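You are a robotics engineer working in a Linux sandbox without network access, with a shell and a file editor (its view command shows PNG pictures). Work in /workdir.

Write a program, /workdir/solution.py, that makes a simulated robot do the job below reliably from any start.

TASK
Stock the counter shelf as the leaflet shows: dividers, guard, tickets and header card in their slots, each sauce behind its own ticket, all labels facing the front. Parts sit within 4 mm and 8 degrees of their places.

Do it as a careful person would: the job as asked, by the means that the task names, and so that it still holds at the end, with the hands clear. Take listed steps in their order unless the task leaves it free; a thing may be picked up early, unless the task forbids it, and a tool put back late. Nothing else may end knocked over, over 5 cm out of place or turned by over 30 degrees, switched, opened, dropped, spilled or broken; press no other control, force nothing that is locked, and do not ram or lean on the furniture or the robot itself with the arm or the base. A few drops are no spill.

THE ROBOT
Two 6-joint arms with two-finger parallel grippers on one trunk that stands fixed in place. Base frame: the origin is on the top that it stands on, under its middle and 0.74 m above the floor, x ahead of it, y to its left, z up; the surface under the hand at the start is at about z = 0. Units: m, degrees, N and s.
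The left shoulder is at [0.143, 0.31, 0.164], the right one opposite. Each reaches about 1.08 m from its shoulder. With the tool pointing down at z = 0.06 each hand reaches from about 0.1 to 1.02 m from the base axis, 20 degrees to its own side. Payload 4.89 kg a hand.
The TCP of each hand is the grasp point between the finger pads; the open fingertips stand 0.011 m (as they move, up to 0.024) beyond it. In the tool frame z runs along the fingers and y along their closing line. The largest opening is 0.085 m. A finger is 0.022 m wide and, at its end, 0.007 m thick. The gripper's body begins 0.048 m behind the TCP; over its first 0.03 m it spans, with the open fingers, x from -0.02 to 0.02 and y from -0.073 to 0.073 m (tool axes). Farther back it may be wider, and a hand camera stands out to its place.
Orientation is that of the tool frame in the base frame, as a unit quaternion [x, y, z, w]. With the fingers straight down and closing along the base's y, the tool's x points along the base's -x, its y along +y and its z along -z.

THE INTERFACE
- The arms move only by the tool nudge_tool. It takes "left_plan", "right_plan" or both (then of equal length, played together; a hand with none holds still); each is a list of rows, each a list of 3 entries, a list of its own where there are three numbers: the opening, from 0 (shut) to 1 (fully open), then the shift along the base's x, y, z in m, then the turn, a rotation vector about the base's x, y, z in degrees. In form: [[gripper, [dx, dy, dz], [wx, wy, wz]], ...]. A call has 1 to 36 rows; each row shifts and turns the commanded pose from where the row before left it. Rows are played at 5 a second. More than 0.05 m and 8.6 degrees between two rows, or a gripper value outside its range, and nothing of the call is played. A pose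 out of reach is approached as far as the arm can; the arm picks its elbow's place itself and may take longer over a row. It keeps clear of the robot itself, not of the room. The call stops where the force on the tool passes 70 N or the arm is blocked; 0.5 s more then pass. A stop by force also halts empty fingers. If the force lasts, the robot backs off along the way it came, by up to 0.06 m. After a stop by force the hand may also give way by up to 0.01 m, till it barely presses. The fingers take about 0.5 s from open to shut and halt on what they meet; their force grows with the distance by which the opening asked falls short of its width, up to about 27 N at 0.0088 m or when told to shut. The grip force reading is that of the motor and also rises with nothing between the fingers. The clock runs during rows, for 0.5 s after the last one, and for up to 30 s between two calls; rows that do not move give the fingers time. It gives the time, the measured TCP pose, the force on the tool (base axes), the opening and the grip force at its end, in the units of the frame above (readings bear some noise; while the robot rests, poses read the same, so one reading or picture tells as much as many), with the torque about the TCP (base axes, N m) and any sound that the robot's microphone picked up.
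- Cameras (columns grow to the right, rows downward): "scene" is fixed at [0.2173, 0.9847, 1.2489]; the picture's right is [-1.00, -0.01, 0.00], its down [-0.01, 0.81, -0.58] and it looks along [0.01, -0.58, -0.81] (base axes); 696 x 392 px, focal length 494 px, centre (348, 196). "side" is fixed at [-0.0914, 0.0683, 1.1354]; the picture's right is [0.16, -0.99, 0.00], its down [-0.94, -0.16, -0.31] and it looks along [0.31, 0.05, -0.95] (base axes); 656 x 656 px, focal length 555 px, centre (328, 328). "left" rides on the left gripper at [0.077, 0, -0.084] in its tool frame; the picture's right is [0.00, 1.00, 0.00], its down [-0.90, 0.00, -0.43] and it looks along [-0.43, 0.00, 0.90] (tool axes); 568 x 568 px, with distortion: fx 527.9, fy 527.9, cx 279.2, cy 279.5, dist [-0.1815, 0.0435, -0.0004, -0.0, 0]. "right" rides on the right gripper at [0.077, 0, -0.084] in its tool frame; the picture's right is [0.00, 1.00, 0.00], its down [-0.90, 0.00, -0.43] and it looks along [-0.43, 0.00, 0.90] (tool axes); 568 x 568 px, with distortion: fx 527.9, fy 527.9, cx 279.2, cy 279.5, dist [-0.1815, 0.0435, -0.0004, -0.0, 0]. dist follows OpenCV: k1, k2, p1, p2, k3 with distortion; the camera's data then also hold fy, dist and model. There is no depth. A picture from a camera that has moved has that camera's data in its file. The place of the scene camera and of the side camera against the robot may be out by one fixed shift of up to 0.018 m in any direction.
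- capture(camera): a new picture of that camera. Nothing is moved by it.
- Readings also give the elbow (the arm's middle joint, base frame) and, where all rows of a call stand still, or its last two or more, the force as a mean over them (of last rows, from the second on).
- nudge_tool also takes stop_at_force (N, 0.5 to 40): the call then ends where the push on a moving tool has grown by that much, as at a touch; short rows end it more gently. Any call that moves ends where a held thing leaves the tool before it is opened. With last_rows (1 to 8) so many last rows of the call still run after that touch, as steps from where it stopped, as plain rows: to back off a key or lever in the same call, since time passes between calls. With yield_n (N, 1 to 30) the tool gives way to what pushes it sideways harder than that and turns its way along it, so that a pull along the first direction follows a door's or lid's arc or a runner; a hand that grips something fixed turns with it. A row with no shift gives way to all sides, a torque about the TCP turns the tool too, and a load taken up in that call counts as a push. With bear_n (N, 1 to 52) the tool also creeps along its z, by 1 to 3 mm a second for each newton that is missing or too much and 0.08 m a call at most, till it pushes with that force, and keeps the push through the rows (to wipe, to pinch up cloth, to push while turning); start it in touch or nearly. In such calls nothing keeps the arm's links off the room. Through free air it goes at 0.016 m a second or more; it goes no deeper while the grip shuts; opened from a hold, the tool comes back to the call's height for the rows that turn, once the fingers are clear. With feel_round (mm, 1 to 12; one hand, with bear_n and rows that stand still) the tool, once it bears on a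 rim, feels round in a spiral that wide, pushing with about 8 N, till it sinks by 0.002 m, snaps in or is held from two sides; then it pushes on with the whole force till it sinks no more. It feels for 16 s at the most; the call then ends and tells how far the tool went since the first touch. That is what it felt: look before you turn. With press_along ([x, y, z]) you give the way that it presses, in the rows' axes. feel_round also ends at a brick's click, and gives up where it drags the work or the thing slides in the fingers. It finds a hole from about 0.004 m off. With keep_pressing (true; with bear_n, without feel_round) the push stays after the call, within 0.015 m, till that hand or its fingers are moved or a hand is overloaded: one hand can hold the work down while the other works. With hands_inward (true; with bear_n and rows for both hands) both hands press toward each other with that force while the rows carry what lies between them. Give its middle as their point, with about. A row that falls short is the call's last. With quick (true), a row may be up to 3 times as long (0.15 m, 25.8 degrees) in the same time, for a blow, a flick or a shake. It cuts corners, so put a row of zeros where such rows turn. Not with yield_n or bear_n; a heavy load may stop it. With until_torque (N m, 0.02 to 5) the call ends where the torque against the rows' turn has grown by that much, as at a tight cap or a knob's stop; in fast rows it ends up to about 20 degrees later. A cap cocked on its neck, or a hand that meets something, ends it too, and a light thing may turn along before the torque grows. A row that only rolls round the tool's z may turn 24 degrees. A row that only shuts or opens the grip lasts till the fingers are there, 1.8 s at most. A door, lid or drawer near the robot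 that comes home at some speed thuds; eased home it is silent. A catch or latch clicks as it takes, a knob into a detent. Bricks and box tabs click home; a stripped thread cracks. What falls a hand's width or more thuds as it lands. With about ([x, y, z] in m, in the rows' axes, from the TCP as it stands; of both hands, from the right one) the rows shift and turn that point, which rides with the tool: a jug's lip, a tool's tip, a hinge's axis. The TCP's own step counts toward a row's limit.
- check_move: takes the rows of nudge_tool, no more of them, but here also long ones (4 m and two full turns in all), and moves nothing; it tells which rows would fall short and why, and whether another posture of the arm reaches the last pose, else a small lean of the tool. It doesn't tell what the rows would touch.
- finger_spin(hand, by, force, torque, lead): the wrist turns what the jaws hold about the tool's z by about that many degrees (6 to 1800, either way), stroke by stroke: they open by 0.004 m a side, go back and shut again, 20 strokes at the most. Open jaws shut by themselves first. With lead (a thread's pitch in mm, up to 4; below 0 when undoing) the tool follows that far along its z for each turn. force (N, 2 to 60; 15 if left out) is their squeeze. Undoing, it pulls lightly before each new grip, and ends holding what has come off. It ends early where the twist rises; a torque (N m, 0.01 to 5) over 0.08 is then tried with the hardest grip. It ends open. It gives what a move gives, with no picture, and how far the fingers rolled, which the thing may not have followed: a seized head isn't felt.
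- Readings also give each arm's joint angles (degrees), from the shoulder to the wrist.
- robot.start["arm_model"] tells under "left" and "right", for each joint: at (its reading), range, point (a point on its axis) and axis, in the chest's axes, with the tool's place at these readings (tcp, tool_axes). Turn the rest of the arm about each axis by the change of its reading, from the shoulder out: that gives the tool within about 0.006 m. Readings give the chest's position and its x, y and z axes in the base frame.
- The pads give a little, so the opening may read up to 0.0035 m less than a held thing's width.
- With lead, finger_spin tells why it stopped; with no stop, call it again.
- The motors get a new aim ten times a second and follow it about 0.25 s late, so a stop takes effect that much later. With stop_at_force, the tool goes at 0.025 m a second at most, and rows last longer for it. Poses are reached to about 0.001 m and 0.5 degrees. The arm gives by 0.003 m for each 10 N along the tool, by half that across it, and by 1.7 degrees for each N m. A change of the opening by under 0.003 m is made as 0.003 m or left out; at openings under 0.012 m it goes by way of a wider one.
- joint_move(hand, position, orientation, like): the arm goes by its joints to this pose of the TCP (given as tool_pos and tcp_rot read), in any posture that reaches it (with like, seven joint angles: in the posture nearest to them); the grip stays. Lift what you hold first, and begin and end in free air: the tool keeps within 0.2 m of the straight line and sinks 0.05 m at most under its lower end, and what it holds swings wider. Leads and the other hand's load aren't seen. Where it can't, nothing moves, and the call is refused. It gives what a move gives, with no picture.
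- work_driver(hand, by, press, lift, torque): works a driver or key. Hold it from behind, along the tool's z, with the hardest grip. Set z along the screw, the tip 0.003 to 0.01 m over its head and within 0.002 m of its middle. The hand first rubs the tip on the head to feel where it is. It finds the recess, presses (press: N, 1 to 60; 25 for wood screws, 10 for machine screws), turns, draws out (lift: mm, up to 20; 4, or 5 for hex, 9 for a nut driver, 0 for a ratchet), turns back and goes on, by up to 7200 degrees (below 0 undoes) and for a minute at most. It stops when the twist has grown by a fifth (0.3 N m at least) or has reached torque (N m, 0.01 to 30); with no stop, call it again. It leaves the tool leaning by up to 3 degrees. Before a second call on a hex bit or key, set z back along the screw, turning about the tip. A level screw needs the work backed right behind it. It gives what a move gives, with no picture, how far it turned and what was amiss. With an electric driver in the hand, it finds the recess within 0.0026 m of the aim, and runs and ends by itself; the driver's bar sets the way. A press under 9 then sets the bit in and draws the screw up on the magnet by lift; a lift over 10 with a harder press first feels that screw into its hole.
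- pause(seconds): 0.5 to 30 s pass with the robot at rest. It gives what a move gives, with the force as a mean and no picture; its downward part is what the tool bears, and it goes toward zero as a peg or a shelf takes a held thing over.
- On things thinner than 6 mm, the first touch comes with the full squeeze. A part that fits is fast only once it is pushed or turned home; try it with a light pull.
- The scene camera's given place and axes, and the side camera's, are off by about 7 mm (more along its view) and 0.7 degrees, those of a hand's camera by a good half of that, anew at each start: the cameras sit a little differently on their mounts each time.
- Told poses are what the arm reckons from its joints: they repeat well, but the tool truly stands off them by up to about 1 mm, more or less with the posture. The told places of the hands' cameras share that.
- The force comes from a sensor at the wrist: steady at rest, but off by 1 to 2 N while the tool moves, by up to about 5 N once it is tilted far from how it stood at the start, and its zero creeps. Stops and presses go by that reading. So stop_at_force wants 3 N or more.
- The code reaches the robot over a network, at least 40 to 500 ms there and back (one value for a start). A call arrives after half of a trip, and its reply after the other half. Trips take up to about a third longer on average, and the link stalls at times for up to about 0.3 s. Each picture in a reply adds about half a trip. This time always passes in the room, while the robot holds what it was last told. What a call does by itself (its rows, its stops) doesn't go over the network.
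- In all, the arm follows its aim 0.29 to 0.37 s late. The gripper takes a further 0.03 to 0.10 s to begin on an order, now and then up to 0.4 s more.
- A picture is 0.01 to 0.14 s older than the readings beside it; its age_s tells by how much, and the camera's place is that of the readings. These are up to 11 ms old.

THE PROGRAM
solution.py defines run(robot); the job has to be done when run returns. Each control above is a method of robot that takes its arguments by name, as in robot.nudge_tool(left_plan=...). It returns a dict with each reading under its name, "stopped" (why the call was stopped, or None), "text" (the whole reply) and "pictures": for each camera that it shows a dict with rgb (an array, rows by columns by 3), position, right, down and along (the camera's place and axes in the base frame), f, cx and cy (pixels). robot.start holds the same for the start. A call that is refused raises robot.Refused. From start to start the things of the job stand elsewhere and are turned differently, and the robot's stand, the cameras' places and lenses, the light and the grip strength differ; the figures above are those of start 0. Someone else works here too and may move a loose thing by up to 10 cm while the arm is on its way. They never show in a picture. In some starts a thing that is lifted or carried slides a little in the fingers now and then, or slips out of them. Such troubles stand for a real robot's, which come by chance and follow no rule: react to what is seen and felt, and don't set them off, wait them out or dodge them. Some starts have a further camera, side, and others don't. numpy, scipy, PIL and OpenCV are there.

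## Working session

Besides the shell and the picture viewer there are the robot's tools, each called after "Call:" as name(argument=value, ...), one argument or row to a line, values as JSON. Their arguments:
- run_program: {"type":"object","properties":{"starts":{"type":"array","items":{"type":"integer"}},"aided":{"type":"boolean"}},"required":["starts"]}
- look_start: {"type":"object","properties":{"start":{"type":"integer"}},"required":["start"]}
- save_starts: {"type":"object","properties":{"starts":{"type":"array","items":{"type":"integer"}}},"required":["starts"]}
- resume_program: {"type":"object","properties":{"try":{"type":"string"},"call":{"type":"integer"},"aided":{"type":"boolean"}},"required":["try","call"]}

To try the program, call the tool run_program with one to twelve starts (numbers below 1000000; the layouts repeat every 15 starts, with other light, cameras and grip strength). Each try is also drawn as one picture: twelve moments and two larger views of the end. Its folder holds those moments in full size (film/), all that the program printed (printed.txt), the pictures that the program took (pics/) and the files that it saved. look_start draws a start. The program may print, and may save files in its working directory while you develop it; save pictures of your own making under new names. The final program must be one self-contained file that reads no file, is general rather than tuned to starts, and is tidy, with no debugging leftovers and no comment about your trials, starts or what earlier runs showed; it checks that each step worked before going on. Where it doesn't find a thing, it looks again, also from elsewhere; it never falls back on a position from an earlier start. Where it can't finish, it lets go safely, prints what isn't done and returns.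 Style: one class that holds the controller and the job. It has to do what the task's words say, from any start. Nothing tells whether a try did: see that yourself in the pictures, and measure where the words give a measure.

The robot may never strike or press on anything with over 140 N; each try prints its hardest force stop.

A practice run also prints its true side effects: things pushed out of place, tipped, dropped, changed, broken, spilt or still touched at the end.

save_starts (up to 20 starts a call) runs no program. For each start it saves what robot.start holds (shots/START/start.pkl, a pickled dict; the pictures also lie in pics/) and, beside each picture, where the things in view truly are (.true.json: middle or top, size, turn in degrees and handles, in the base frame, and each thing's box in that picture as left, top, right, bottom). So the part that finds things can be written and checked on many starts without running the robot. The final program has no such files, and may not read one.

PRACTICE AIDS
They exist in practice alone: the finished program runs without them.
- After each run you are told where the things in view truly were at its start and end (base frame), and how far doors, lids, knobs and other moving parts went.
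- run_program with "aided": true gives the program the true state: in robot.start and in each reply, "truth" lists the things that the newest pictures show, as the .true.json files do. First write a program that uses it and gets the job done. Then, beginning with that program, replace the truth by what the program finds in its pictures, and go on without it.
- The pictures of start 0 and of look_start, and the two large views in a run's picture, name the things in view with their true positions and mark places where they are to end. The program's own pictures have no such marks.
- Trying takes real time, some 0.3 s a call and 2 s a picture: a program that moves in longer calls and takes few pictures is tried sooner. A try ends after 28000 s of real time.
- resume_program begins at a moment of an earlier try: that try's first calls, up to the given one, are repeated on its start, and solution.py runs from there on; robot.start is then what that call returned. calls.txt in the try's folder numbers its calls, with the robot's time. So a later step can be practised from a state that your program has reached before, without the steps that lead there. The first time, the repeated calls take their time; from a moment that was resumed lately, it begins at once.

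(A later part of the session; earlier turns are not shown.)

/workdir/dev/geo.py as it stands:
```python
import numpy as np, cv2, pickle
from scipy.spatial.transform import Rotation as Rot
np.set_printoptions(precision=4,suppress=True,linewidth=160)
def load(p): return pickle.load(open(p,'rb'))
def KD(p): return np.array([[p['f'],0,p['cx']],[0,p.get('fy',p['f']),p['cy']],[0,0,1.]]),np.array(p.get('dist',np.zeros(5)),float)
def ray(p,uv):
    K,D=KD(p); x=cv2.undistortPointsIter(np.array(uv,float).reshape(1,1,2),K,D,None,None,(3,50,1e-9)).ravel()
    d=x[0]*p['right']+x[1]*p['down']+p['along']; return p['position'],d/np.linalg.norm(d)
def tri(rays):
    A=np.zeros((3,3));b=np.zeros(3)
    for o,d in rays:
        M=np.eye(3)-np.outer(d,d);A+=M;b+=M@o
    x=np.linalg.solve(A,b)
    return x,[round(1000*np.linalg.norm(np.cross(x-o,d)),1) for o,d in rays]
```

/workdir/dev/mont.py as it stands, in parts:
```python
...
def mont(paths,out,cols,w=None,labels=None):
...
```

```bash
cd /workdir; cat > dev/kin.py <<'E'
import numpy as np
from scipy.spatial.transform import Rotation as Rot
UPPER,FORE,OFFS,WRIST,TOOL=0.425,0.392,0.134,0.1,0.242
BASE={'left':np.array([0.06,0.42,0.164]),'right':np.array([0.06,-0.42,0.164])}
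SIDE={'left':-1,'right':1}
Z=np.array([0,0,1.])
def ik(h,p,R):
    s=SIDE[h]; w=p-TOOL*R[:,2]-BASE[h]; rho=np.hypot(w[0],w[1])
    if rho<OFFS+0.01: return None
    phi=np.arctan2(w[1],w[0])-s*np.arcsin(OFFS/rho)
    r=np.array([np.cos(phi),np.sin(phi),0]); n=s*np.cross(Z,r)
    e=s*np.cross(R[:,2],n); e/=np.linalg.norm(e)
    a,b=(w-WRIST*e)@r,(w-WRIST*e)[2]; d=np.hypot(a,b)
    c=(d*d-UPPER**2-FORE**2)/(2*UPPER*FORE)
    if abs(c)>1: return None
    q4=np.arccos(c); q2=np.arctan2(a,b)-np.arctan2(FORE*np.sin(q4),UPPER+FORE*np.cos(q4))
    q5=q2+q4+np.pi/2-np.arctan2(e@r,e[2]); q6=np.arccos(-R[:,2]@n)
    q7=s*np.arctan2(R[:,1]@e,-R[:,0]@e)
    return np.degrees([s*phi,q2,q4,q5,q6,q7])
def fk(h,q):
    s=SIDE[h];q1,q2,q4,q5,q6,q7=np.radians(q);r=np.array([np.cos(q1),s*np.sin(q1),0]);n=s*np.cross(Z,r)
    u=lambda a:np.sin(a)*r+np.cos(a)*Z
    e=u(q2+q4-q5+np.pi/2); z=-np.cos(q6)*n+np.sin(q6)*s*np.cross(n,e)
    k=np.cross(z,e); x=-np.cos(q7)*e-s*np.sin(q7)*k*(1); y=np.cross(z,x)
    return BASE[h]+UPPER*u(q2)+FORE*u(q2+q4)+OFFS*n+WRIST*e+TOOL*z,np.c_[x,y,z]
E
python3 - <<'E'
import sys,re;sys.path.insert(0,'dev')
from geo import *;from kin import *
L=[l for l in open('runs/004_start0/printed.txt') if l.startswith('left go')]
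for i in [0,1,2,3,6,11,13,16,20]:
    d=load(f'runs/004_start0/b{i}.pkl');q=eval(re.search(r'q (\[.*?\])',L[i]).group(1));R=Rot.from_quat(d['rot']).as_matrix()
    print(ik('left',np.array(d['pos']),R).round(1),q); p,R2=fk('left',np.delete(q,2));print('   ',1000*(p-d['pos']),Rot.from_matrix(R2@R.T).magnitude())
L=[l for l in open('runs/003_start0/printed.txt') if l.startswith('right go')]
for i in [1,2,4,8,11]:
    d=load(f'runs/003_start0/a{i}.pkl');q=eval(re.search(r'q (\[.*?\])',L[i]).group(1));R=Rot.from_quat(d['rot']).as_matrix()
    print(ik('right',np.array(d['pos']),R).round(1),q); p,R2=fk('right',np.delete(q,2));print('   ',1000*(p-d['pos']),Rot.from_matrix(R2@R.T).magnitude())
for i in range(20):
    d=load(f'shots/{i}/start.pkl');print(i,d['left_joint angles'],d['right_joint angles'])
E
```

```text
[ 30.5 -13.8 100.7  73.4  97.4  29.7] [30.4, -13.9, 0.0, 100.7, 73.4, 82.6, 29.8]
    [31.6158 54.2328  0.1107] 0.2580511693159521
[ 39.6 -12.6 100.4  77.7  78.3 -49.5] [39.6, -12.5, 0.0, 100.3, 77.6, 101.8, -49.5]
    [-62.8068 -76.2271  -0.0767] 0.41091867582645
[  39.1  -21.9  112.4  102.3   79.9 -141.3] [39.1, -21.9, 0.0, 112.4, 102.2, 100.2, -141.1]
    [-54.0835 -66.2064  -0.0384] 0.3550284837451047
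[  10.7  -24.2  112.6   87.    94.5 -108.8] [10.8, -24.2, 0.0, 112.6, 87.0, 85.5, -108.8]
    [ 6.8332 37.2165 -0.3289] 0.15772238387049414
[ 53.1  -7.9 101.   91.4  86.  113.3] [53.1, -7.9, 0.0, 101.1, 91.4, 94.0, 113.4]
    [-27.073 -20.132  -0.648] 0.13985707685567977
[ 64.1  -4.7 138.6 142.8  72.2  63.3] [64.0, -4.8, 0.0, 138.5, 142.7, 107.8, 63.3]
    [-132.6853  -64.8986    0.4485] 0.6219901880126144
[ 80.4  -5.2 148.8 151.1  51.   78. ] [80.4, -5.2, 0.0, 148.8, 151.2, 129.0, 77.9]
    [-300.4377  -50.9868    0.2409] 1.361784462943593
[ 42.6  -7.  129.9 122.5  99.8 -92.6] [42.6, -7.0, 0.0, 129.9, 122.3, 80.2, -92.6]
    [55.4937 60.9673  0.1049] 0.3415063340799487
[ -13.5  -30.3  134.1   97.9  114.2 -105. ] [-13.5, -30.3, 0.0, 134.1, 97.9, 65.8, -105.1]
    [-46.1507 193.0997   0.2949] 0.8451411169628884
[ 15.7 -31.5 126.  118.5  83.6  14.4] [15.7, -31.5, 0.0, 126.0, 118.5, 96.5, 14.5]
    [-15.2438  52.5168  -0.1671] 0.22581562543064881
[ 28.8  -5.9 114.9 131.3  78.4  26.6] [28.8, -5.9, 0.0, 114.9, 131.2, 101.7, 26.6]
    [-47.4856  85.7812   0.5047] 0.4075488670175855
[ -2.9 -24.1 128.7 129.6  91.4  -2.8] [-2.9, -24.1, 0.0, 128.7, 129.7, 88.6, -2.8]
    [ -0.6466 -11.8624   0.081 ] 0.04870723821290094
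[ 25.4 -19.4 110.8  77.4  96.5  24.4] [25.4, -19.4, 0.0, 110.7, 77.4, 83.5, 24.4]
    [ 23.5775 -49.2914   0.6501] 0.22737516945229336
[ 45.3  18.4  92.6  96.9 104.   43.7] [45.3, 18.4, 0.0, 92.6, 96.9, 76.0, 43.7]
    [ 82.8281 -82.3662   0.1934] 0.48955749743288857
0 [-37.1, -27.2, 0.0, 101.4, 74.2, 90.0, -37.2] [0.5, -4.1, 0.0, 105.0, 100.9, 90.0, 0.5]
1 [-0.6, -3.6, 0.0, 95.3, 91.7, 90.0, -0.6] [11.8, 2.2, 0.0, 84.6, 86.8, 89.9, 11.8]
2 [-30.9, -17.4, 0.0, 106.9, 89.5, 90.0, -30.9] [14.3, -0.6, 0.0, 92.9, 92.3, 90.0, 14.3]
3 [-3.2, -12.3, 0.0, 104.5, 92.2, 90.0, -3.2] [24.3, 15.9, 0.0, 72.1, 88.1, 90.0, 24.4]
4 [-89.0, -18.4, 0.0, 107.2, 88.8, 90.0, -89.0] [26.9, 18.9, 0.0, 72.5, 91.5, 90.0, 26.9]
5 [5.2, 10.0, 0.0, 82.2, 92.2, 90.0, 5.2] [0.4, -8.9, 0.0, 95.3, 86.3, 89.9, 0.4]
6 [10.4, 0.9, 0.0, 83.9, 84.8, 90.0, 10.4] [0.5, -4.9, 0.0, 89.5, 84.6, 90.0, 0.5]
7 [21.9, 13.3, 0.0, 72.9, 86.1, 89.9, 21.9] [0.4, -5.0, 0.0, 92.5, 87.4, 90.0, 0.2]
8 [10.8, 1.3, 0.0, 83.8, 85.1, 90.0, 10.8] [10.9, 1.2, 0.0, 88.1, 89.3, 90.0, 11.0]
9 [9.8, 0.2, 0.0, 93.2, 93.4, 90.0, 9.7] [5.7, 5.8, 0.0, 88.4, 94.3, 90.0, 5.7]
10 [28.9, 21.5, 0.0, 62.8, 84.2, 90.0, 28.8] [-91.1, -18.3, 0.0, 102.6, 84.2, 90.0, -91.1]
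11 [4.4, -5.0, 0.0, 99.3, 94.2, 90.0, 4.4] [17.2, 7.9, 0.0, 80.5, 88.4, 90.0, 17.2]
12 [4.7, -4.8, 0.0, 90.8, 86.0, 90.0, 4.7] [8.6, 6.3, 0.0, 83.1, 89.4, 90.1, 8.6]
13 [37.7, 3.9, 0.0, 81.2, 85.1, 90.0, 37.8] [-90.9, -18.7, 0.0, 105.2, 86.6, 90.0, -91.1]
14 [-14.0, -4.7, 0.0, 95.8, 91.1, 90.0, -14.0] [24.9, 3.0, 0.0, 79.7, 82.8, 89.9, 24.9]
15 [-45.2, -12.3, 0.0, 104.1, 91.8, 90.1, -45.2] [0.5, -5.0, 0.0, 98.0, 93.1, 90.0, 0.5]
16 [-2.8, -11.9, 0.0, 99.2, 87.3, 90.0, -2.8] [21.3, -1.3, 0.0, 86.8, 85.6, 90.0, 21.3]
17 [-29.7, -1.7, 0.0, 86.2, 84.5, 90.0, -29.6] [14.3, -0.4, 0.0, 84.9, 84.5, 90.0, 14.3]
18 [-22.3, 0.9, 0.0, 81.0, 81.9, 90.0, -22.3] [25.0, 16.9, 0.0, 68.5, 85.3, 90.0, 25.1]
19 [-25.8, 3.8, 0.0, 81.6, 85.5, 90.0, -25.9] [29.7, 9.1, 0.0, 69.7, 78.8, 90.2, 29.5]
```

```bash
cd /workdir; ls; ls dev runs shots shots/0 shots/0/pics; cat dev/kin.py; cat dev/base.py; cat dev/geo.py
```

```text
dev
pics
runs
shots
solution.py
start0
dev:
base.py
fitmodel.py
geo.py
kin.py
m0.png
m1.png
m2.png
m3.png
m_scene.png
m_side.png
model0.pkl
mont.py
o0.png
o1.png
o10.png
o11.png
o12.png
o13.png
o14.png
o15.png
o16.png
o17.png
o18.png
o19.png
o2.png
o20.png
o21.png
o22.png
o23.png
o3.png
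o4.png
o5.png
o6.png
o7.png
o8.png
o9.png
ortho.py

runs:
002_start1
003_start0
004_start0
005_start0
006_start6
007_start6

shots:
0
1
10
11
12
13
14
15
16
17
18
19
2
3
4
5
6
7
8
9

shots/0:
pics
start.pkl

shots/0/pics:
000_left.json
000_left.png
000_left.true.json
000_right.json
000_right.png
000_right.true.json
000_scene.json
000_scene.png
000_scene.true.json
000_side.json
000_side.png
000_side.true.json
import numpy as np
from scipy.spatial.transform import Rotation as Rot
UPPER,FORE,OFFS,WRIST,TOOL=0.425,0.392,0.134,0.1,0.242
BASE={'left':np.array([0.06,0.42,0.164]),'right':np.array([0.06,-0.42,0.164])}
SIDE={'left':-1,'right':1}
Z=np.array([0,0,1.])
def ik(h,p,R):
    s=SIDE[h]; w=p-TOOL*R[:,2]-BASE[h]; rho=np.hypot(w[0],w[1])
    if rho<OFFS+0.01: return None
    phi=np.arctan2(w[1],w[0])-s*np.arcsin(OFFS/rho)
    r=np.array([np.cos(phi),np.sin(phi),0]); n=s*np.cross(Z,r)
    e=s*np.cross(R[:,2],n); e/=np.linalg.norm(e)
    a,b=(w-WRIST*e)@r,(w-WRIST*e)[2]; d=np.hypot(a,b)
    c=(d*d-UPPER**2-FORE**2)/(2*UPPER*FORE)
    if abs(c)>1: return None
    q4=np.arccos(c); q2=np.arctan2(a,b)-np.arctan2(FORE*np.sin(q4),UPPER+FORE*np.cos(q4))
    q5=q2+q4+np.pi/2-np.arctan2(e@r,e[2]); q6=np.arccos(-R[:,2]@n)
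    q7=s*np.arctan2(R[:,1]@e,-R[:,0]@e)
    return np.degrees([s*phi,q2,q4,q5,q6,q7])
def fk(h,q):
    s=SIDE[h];q1,q2,q4,q5,q6,q7=np.radians(q);r=np.array([np.cos(q1),s*np.sin(q1),0]);n=s*np.cross(Z,r)
    u=lambda a:np.sin(a)*r+np.cos(a)*Z
    e=u(q2+q4-q5+np.pi/2); z=-np.cos(q6)*n+np.sin(q6)*s*np.cross(n,e)
    k=np.cross(z,e); x=-np.cos(q7)*e-s*np.sin(q7)*k*(1); y=np.cross(z,x)
    return BASE[h]+UPPER*u(q2)+FORE*u(q2+q4)+OFFS*n+WRIST*e+TOOL*z,np.c_[x,y,z]
import numpy as np, cv2, pickle, time
from scipy.spatial.transform import Rotation as Rot
DOWN = np.diag([-1.0, 1.0, -1.0])
CAM_AT = np.array([0.077, 0, -0.084])
def rz(a): return Rot.from_euler('z', a, degrees=True).as_matrix()
def ry(a): return Rot.from_euler('y', a, degrees=True).as_matrix()
def rx(a): return Rot.from_euler('x', a, degrees=True).as_matrix()
class B:
    def __init__(s, robot):
        s.r = robot; s.last = robot.start; s.grip = {'left': 1.0, 'right': 1.0}; s.n = 0; s.log = []
    def pose(s, h):
        return np.array(s.last[h + '_tool_pos']), Rot.from_quat(s.last[h + '_tcp_rot']).as_matrix()
    def go(s, h, p, R=None, g=None, step=0.04, **kw):
        p0, R0 = s.pose(h)
        if R is None: R = R0
        if g is not None: s.grip[h] = g
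        d = np.array(p) - p0; w = Rot.from_matrix(R @ R0.T).as_rotvec(degrees=True)
        n = int(max(1, np.ceil(np.linalg.norm(d) / step), np.ceil(np.linalg.norm(w) / 8)))
        rows = [[s.grip[h], (d / n).tolist(), (w / n).tolist()]] * n
        while rows:
            s.last = s.r.nudge_tool(**{h + '_plan': rows[:36]}, **kw); rows = rows[36:]
            if s.last['stopped']: print('STOPPED', s.last['stopped']); break
        p1, R1 = s.pose(h)
        print(h, 'go', np.round(p, 4), 'err', np.round(1000 * (p1 - p), 1), np.round(Rot.from_matrix(R1 @ R.T).as_rotvec(degrees=True), 2), 'F', s.last[h + '_contact_force'], 'q', s.last[h + '_joint angles'], 't', s.last['t'], list(s.last.get('pictures', {})))
        return s.last
    def cam(s, h, c, yaw, tilt, **kw):
        R = rz(yaw) @ ry(-tilt) @ DOWN
        return s.go(h, np.array(c) - R @ CAM_AT, R, **kw)
    def snap(s, h, name):
        r = s.r.capture(camera=h)
        pic = r['pictures'][h]
        cv2.imwrite(name + '.png', pic['rgb'][..., ::-1])
        pickle.dump({'pic': pic, 'pos': s.last[h + '_tool_pos'], 'rot': s.last[h + '_tcp_rot'], 'truth': r.get('truth')}, open(name + '.pkl', 'wb'))
        return r
import numpy as np, cv2, pickle
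from scipy.spatial.transform import Rotation as Rot
np.set_printoptions(precision=4,suppress=True,linewidth=160)
def load(p): return pickle.load(open(p,'rb'))
def KD(p): return np.array([[p['f'],0,p['cx']],[0,p.get('fy',p['f']),p['cy']],[0,0,1.]]),np.array(p.get('dist',np.zeros(5)),float)
def ray(p,uv):
    K,D=KD(p); x=cv2.undistortPointsIter(np.array(uv,float).reshape(1,1,2),K,D,None,None,(3,50,1e-9)).ravel()
    d=x[0]*p['right']+x[1]*p['down']+p['along']; return p['position'],d/np.linalg.norm(d)
def tri(rays):
    A=np.zeros((3,3));b=np.zeros(3)
    for o,d in rays:
        M=np.eye(3)-np.outer(d,d);A+=M;b+=M@o
    x=np.linalg.solve(A,b)
    return x,[round(1000*np.linalg.norm(np.cross(x-o,d)),1) for o,d in rays]
```

```bash
cd /workdir; cat dev/fitmodel.py; cat dev/mont.py; cat dev/ortho.py
```

```text
import sys;sys.path.insert(0,'/workdir/dev')
from geo import *
from scipy.optimize import least_squares
from scipy.ndimage import map_coordinates
M0=dict(hw=152,pitch=76,gap=4.6,fc0=-66,fc1=-58,bc0=58,bc1=66,ctop=59,deck=51,lip0=-77,lip1=-71,ltop=59,sw=4,stop=98,bw0=66,bw1=78,btop=152,
        h0=66,h1=70,h2=74.5,h3=78.5,htop=168,hl=104,hli=101,r0=-100,r1=-97,rtop=27,p0=-106,pw=8,ptop=27,base=6,rl=156,win=21)
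def boxes(m):
    class o: pass
    o.__dict__ if False else None
    g=type('g',(),m); B=[]
    ys=[-g.hw,-g.pitch,0,g.pitch,g.hw]
    for i in range(4):
        a=ys[i]+(g.gap/2 if i else 0); b=ys[i+1]-(g.gap/2 if i<3 else 0)
        B.append(('comb',[g.fc0,a,g.deck],[g.fc1,b,g.ctop])); B.append(('comb',[g.bc0,a,g.deck],[g.bc1,b,g.ctop]))
    B.append(('deck',[g.lip1,-g.hw,0],[g.bw0,g.hw,g.deck]))
    B.append(('lip',[g.lip0,-g.hw,g.base],[g.lip1,g.hw,g.ltop]))
    for s in(-1,1):
        y=sorted([s*g.hw,s*(g.hw+g.sw)]); B.append(('side',[g.lip0,y[0],0],[g.bw0,y[1],g.stop]))
        y=sorted([s*g.hli,s*g.hl]); B.append(('hend',[g.h1,y[0],g.btop],[g.h2,y[1],g.htop]))
    B.append(('back',[g.bw0,-g.hw-g.sw,0],[g.bw1,g.hw+g.sw,g.btop]))
    B.append(('hdr',[g.h0,-g.hl,g.btop],[g.h1,g.hl,g.htop])); B.append(('hdr',[g.h2,-g.hl,g.btop],[g.h3,g.hl,g.htop]))
    B.append(('rail',[g.r0,-g.rl,g.base],[g.r1,g.rl,g.rtop]))
    for y in(-g.pitch,0,g.pitch): B.append(('post',[g.p0,y-g.pw,g.base],[g.r0,y+g.pw,g.ptop]))
    B.append(('post',[g.p0,-g.rl,g.base],[g.r0,-2*g.pitch+g.pw,g.ptop]));B.append(('post',[g.p0,2*g.pitch-g.pw,g.base],[g.r0,g.rl,g.ptop]))
    B.append(('base',[g.p0,-g.rl,0],[g.lip0,g.rl,g.base]))
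    return B
def samples(B):
    S=[]  # box, axis, fractions
    for k,(n,lo,hi) in enumerate(B):
        for ax in range(3):
            L=hi[ax]-lo[ax]; N=max(2,min(int(L/5),30))
            for a in(0,1):
                for b in(0,1):
                    for t in (np.arange(N)+1)/(N+1):
                        f=[0,0,0];f[ax]=t;f[(ax+1)%3]=a;f[(ax+2)%3]=b;S.append([k,ax]+f)
    return np.array(S)
def pts(B,S):
    lo=np.array([b[1] for b in B],float);hi=np.array([b[2] for b in B],float);k=S[:,0].astype(int)
    return (lo[k]+S[:,2:]*(hi[k]-lo[k]))/1000,lo/1000,hi/1000
def visible(P,c,lo,hi,e=0.0002):
    d=c-P; d[np.abs(d)<1e-9]=1e-9
    t0=(lo[None]+e-P[:,None])/d[:,None];t1=(hi[None]-e-P[:,None])/d[:,None]
    a=np.minimum(t0,t1).max(2);b=np.maximum(t0,t1).min(2)
    return ~((b>np.maximum(a,0))).any(1)
def proj(p,C,c,X):
    x=(X-c)@C; u=x[:,:2]/np.maximum(x[:,2:],1e-3); r2=(u**2).sum(1,keepdims=True); k=p['dist']
    v=u*(1+k[0]*r2+k[1]*r2**2); v=v+np.c_[2*k[2]*u[:,0]*u[:,1],k[2]*(r2[:,0]+2*u[:,1]**2)]
    return v*p['f']+[p['cx'],p['cy']],r2[:,0]
def cam(p,mount,dv):
    C=np.c_[p['right'],p['down'],p['along']]
    c=p['position']+C@mount[:3]/1000+dv[:3]/1000
    return Rot.from_rotvec(dv[3:],degrees=True).as_matrix()@C@Rot.from_rotvec(mount[3:],degrees=True).as_matrix(),c
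def inshelf(C,c,pose):
    R=Rot.from_euler('z',pose[2],degrees=True).as_matrix()
    return R.T@C,R.T@(c-[pose[0]/1000,pose[1]/1000,0])
def fingermask(uv): return ~((uv[:,1]>360)&((uv[:,0]<104)|(uv[:,0]>436)))&(uv>6).all(1)&(uv<561).all(1)
def draw(p,C,c,B,sc=2):
    S=[]
    for k,(n,lo,hi) in enumerate(B):
        for ax in range(3):
            N=int((hi[ax]-lo[ax])/1.5)+2
            for a in(0,1):
                for b in(0,1):
                    for t in np.linspace(0,1,N):
                        f=[0,0,0];f[ax]=t;f[(ax+1)%3]=a;f[(ax+2)%3]=b;S.append([k,ax]+f)
    P,lo,hi=pts(B,np.array(S));v=visible(P,c,lo,hi);uv,r2=proj(p,C,c,P[v])
    im=cv2.resize((255*(p['rgb'][...,::-1]/255.)**0.6).astype(np.uint8),None,fx=sc,fy=sc,interpolation=cv2.INTER_CUBIC)
    for q in uv[r2<1]:
        x,y=np.round((q+0.5)*sc-0.5).astype(int)
        if 0<=x<im.shape[1] and 0<=y<im.shape[0]: im[y,x]=(0,0,255)
    return im[::-1,::-1].copy()
if __name__=='__main__':
    PP=[load(f'/workdir/runs/004_start0/b{i}.pkl')['pic'] for i in range(24)]
    G=[cv2.GaussianBlur(np.log(p['rgb'].astype(np.float32).mean(2)+12),(0,0),0.7) for p in PP]
    keys=list(M0);m=dict(M0);pose=np.array([288,118,0.]);mount=np.zeros(6);DV=np.zeros((24,6))
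    S=samples(boxes(m))
    for it,rad in enumerate([12,12,10,8,8,6,5,4,4,3,3,2.5,2.5,2,2]):
        B=boxes(m);P,lo,hi=pts(B,S);obs=[]
        for i,p in enumerate(PP):
            C,c=inshelf(*cam(p,mount,DV[i]),pose)
            uv,r2=proj(p,C,c,P);ok=fingermask(uv)&(r2<1)&visible(P,c,lo,hi)&(P[:,2]>0.001)
            if it<5: ok&=np.array([B[int(k)][0] in('comb','post','hdr','rail') for k in S[:,0]])&(S[:,4]==1)
            idx=np.where(ok)[0];uv=uv[idx]
            t=proj(p,C,c,P[idx]+1e-4*np.eye(3)[S[idx,1].astype(int)])[0]-uv;l=np.linalg.norm(t,axis=1,keepdims=True);t/=l;n=np.c_[-t[:,1],t[:,0]]
            s=np.arange(-rad-.5,rad+.51,0.25);q=uv[:,None]+s[None,:,None]*n[:,None]
            pr=sum(map_coordinates(G[i],[q[...,1]+a*t[:,1:],q[...,0]+a*t[:,:1]],order=1) for a in(-1,0,1))/3
            g=np.abs(pr[:,4:]-pr[:,:-4]);s=s[2:-2];w=g*np.exp(-0.5*(s/rad)**2);j=w.argmax(1);gm=g[np.arange(len(j)),j]
            k=(gm>0.05)&(j>0)&(j<len(s)-1)&(l[:,0]>0.03)
            obs.append((idx[k],n[k],(uv+s[j][:,None]*n)[k],np.minimum(gm[k]/0.2,1)))
        free=keys if it>=3 else []
        def unpack(x):
            mm=dict(m);mm.update(zip(free,x[153:]));return x[:3],x[3:9],x[9:153].reshape(24,6),mm
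        def res(x):
            po,mo,dv,mm=unpack(x);P=pts(boxes(mm),S)[0];r=[]
            for i,p in enumerate(PP):
                idx,n,q,w=obs[i];C,c=inshelf(*cam(p,mo,dv[i]),po)
                r.append(((proj(p,C,c,P[idx])[0]-q)*n).sum(1))
            return np.concatenate(r)
        x=np.r_[pose,mount,DV.ravel(),[m[k] for k in free]];x0=np.r_[pose,np.zeros(150),[M0[k] for k in free]]
        sig=np.r_[[1e3]*3,[3]*3,[.4]*3,np.tile([.3]*3+[.06]*3,24),[2]*len(free)]
        r=res(x);J=np.array([(res(x+1e-3*e)-r)/1e-3 for e in np.eye(len(x))]).T;W0=np.concatenate([o[3] for o in obs])*0.1
        d=np.zeros(len(x))
        for _ in range(15):
            e=r+J@d;W=W0/(1+(e/max(0.6,rad/4))**2)
            d=np.linalg.solve(J.T@(J*W[:,None])+np.diag(sig**-2.),-J.T@(W*r)-(x-x0)/sig**2)
        pose,mount,DV,m=unpack(x+d);print(it,len(r),np.median(np.abs(e)).round(2),pose,mount,flush=True)
    print({k:round(float(v),2) for k,v in m.items()});print(DV.std(0))
    pickle.dump((pose,mount,DV,m),open('/workdir/dev/model0.pkl','wb'))
    for i,p in enumerate(PP): cv2.imwrite(f'/workdir/dev/o{i}.png',draw(p,*inshelf(*cam(p,mount,DV[i]),pose),boxes(m)))
import sys,cv2,numpy as np
def mont(paths,out,cols,w=None,labels=None):
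    ims=[cv2.imread(p) if isinstance(p,str) else p for p in paths]
    if w is None: w=max(i.shape[1] for i in ims)
    ims=[cv2.resize(i,(w,int(i.shape[0]*w/i.shape[1])),interpolation=cv2.INTER_AREA if i.shape[1]>w else cv2.INTER_CUBIC) for i in ims]
    h=max(i.shape[0] for i in ims)
    rows=(len(ims)+cols-1)//cols
    M=np.zeros((rows*h,cols*w,3),np.uint8)
    for k,i in enumerate(ims):
        M[(k//cols)*h:(k//cols)*h+i.shape[0],(k%cols)*w:(k%cols+1)*w]=i
        if labels: cv2.putText(M,str(labels[k]),((k%cols)*w+4,(k//cols)*h+16),0,0.55,(0,255,255),2)
    cv2.imwrite(out,M)
if __name__=='__main__':
    mont(sys.argv[4:],sys.argv[1],int(sys.argv[2]),int(sys.argv[3]),[p.split('/')[-1][:-4] for p in sys.argv[4:]])
from fitmodel import *
from mont import mont
pose,mount,DV,m=load('/workdir/dev/model0.pkl')
def ortho(i,o,eu,ev,nu,nv,res,gam=1.0):
    p=load(f'/workdir/runs/004_start0/b{i}.pkl')['pic'];C,c=inshelf(*cam(p,mount,DV[i]),pose)
    u,v=np.meshgrid(np.arange(int(nu/res))*res,np.arange(int(nv/res))*res)
    X=(np.array(o)+u[...,None]*eu+v[...,None]*ev)/1000
    uv=proj(p,C,c,X.reshape(-1,3))[0].reshape(*u.shape,2).astype(np.float32)
    im=cv2.remap(p['rgb'][...,::-1],uv[...,0],uv[...,1],cv2.INTER_CUBIC)
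    im=(255*(im/255.)**gam).astype(np.uint8)
    for k in range(0,int(nv)+1):
        y=int(k/res);cv2.line(im,(0,y),(14 if k%5==0 else 6,y),(0,0,255),1)
        if k%5==0: cv2.putText(im,str(round(np.dot(np.array(o)+k*np.array(ev),np.abs(ev)))),(16,y+4),0,0.45,(0,0,255),1)
    cv2.putText(im,f'{i} cam {np.round(c*1000)}',(60,14),0,0.5,(0,0,255),1)
    return im
if __name__=='__main__':
    ims=[ortho(i,[-90,y,28],[0,-1,0],[-1,0,0],50,25,0.08,1.5) for i,y in [(10,-45),(9,-45),(8,40),(14,40),(15,-50),(16,-50),(17,40),(1,40),(2,40)]]
    ims+=[ortho(i,[-107.2,y,32],[0,-1,0],[0,0,-1],50,25,0.08,1.0) for i,y in [(11,-45),(12,40),(13,40)]]
    mont(ims,'/workdir/dev/m0.png',3)
```

View /workdir/start0/pics/000_side.png

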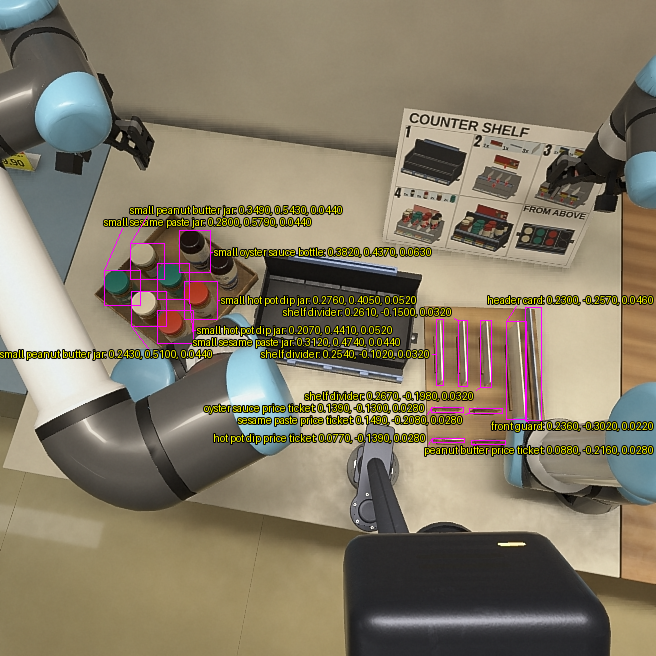

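```bash
cd /workdir; python3 - <<'E'
import sys;sys.path.insert(0,'dev')
from mont import *
import pickle
ims=[cv2.imread(f'runs/004_start0/b{i}.png')[::-1,::-1].copy() for i in range(24,33)]
mont(ims,'dev/m0.png',3,520,list(range(24,33)))
ims=[cv2.imread(f'runs/003_start0/a{i}.png')[::-1,::-1].copy() for i in range(1,7)]
mont(ims,'dev/m1.png',3,568,list(range(1,7)))
print({k:round(float(v),1) for k,v in pickle.load(open('dev/model0.pkl','rb'))[3].items()})
E
cat shots/0/pics/000_side.true.json | head -c 2500
```

```text
{'hw': 151.9, 'pitch': 76.0, 'gap': 4.1, 'fc0': -66.6, 'fc1': -59.1, 'bc0': 58.6, 'bc1': 66.1, 'ctop': 59.9, 'deck': 50.3, 'lip0': -77.6, 'lip1': -71.2, 'ltop': 59.8, 'sw': 3.8, 'stop': 100.4, 'bw0': 66.3, 'bw1': 78.1, 'btop': 150.5, 'h0': 66.3, 'h1': 70.5, 'h2': 74.3, 'h3': 78.3, 'htop': 165.9, 'hl': 105.7, 'hli': 101.3, 'r0': -97.4, 'r1': -97.4, 'rtop': 28.0, 'p0': -107.2, 'pw': 8.6, 'ptop': 27.6, 'base': 7.7, 'rl': 155.9, 'win': 21.0}
{"time_s": 0.0, "things": [{"name": "shelf divider", "centre": [0.254, -0.102, 0.032], "size": [0.131, 0.003, 0.048], "yaw": 8.0, "tilt": 0, "foot_top_z": [0.008, 0.056], "box": [436, 319, 443, 385]}, {"name": "shelf divider", "centre": [0.261, -0.15, 0.032], "size": [0.131, 0.003, 0.048], "yaw": 8.0, "tilt": 0, "foot_top_z": [0.008, 0.056], "box": [458, 320, 467, 386]}, {"name": "shelf divider", "centre": [0.267, -0.198, 0.032], "size": [0.131, 0.003, 0.048], "yaw": 8.0, "tilt": 0, "foot_top_z": [0.008, 0.056], "box": [480, 320, 491, 387]}, {"name": "front guard", "centre": [0.236, -0.302, 0.022], "size": [0.302, 0.003, 0.027], "yaw": 8.0, "tilt": 0, "foot_top_z": [0.008, 0.035], "box": [525, 307, 541, 420]}, {"name": "header card", "centre": [0.23, -0.257, 0.046], "size": [0.2, 0.003, 0.075], "yaw": 8.0, "tilt": 0, "foot_top_z":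 [0.008, 0.083], "box": [506, 321, 526, 419]}, {"name": "peanut butter price ticket", "centre": [0.088, -0.216, 0.028], "size": [0.056, 0.002, 0.04], "yaw": -82.0, "tilt": 0, "foot_top_z": [0.008, 0.048], "box": [471, 440, 505, 444]}, {"name": "sesame paste price ticket", "centre": [0.149, -0.208, 0.028], "size": [0.056, 0.002, 0.04], "yaw": -82.0, "tilt": 0, "foot_top_z": [0.008, 0.048], "box": [469, 408, 502, 413]}, {"name": "hot pot dip price ticket", "centre": [0.077, -0.139, 0.028], "size": [0.056, 0.002, 0.04], "yaw": -82.0, "tilt": 0, "foot_top_z": [0.008, 0.048], "box": [432, 438, 464, 442]}, {"name": "oyster sauce price ticket", "centre": [0.139, -0.13, 0.028], "size": [0.056, 0.002, 0.04], "yaw": -82.0, "tilt": 0, "foot_top_z": [0.008, 0.048], "box": [431, 407, 463, 412]}, {"name": "small sesame paste jar", "centre": [0.28, 0.579, 0.044], "size": [0.052, 0.052, 0.08], "yaw": -68.0, "tilt": 0, "foot_top_z": [0.004, 0.084], "box": [104, 270, 140, 305]}, {"name": "small peanut butter jar", "centre": [0.243, 0.51, 0.044], "size": [0.052, 0.052, 0.08], "yaw": -153.0, "tilt": 0, "foot_top_z": [0.004, 0.084], "box": [131, 291, 166, 326]}, {"name": "small hot pot dip jar", "centre": [0.207, 0.441, 0.052], "size": [0.051, 0.051, 0.096], "yaw": -43.0, "tilt": 0, "foot_top_z": [0.004, 0.1], "box": [157, 310, 193, 343]}, {"name": "small peanut butter jar", "centre": [0.349, 0.543, 0.044], "size": [0.052, 0.052, 0.08], "yaw": 162.0, "tilt": 0, "foot_top_z": [0.004, 0.084], "box": [130, 243, 164, 279]}, {"name": "small sesame paste jar", "centre": [0.312, 0.474, 0.044], "size": [0.052, 0.052, 0.08], "yaw": -138.0, "tilt": 0, "foot_top
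```

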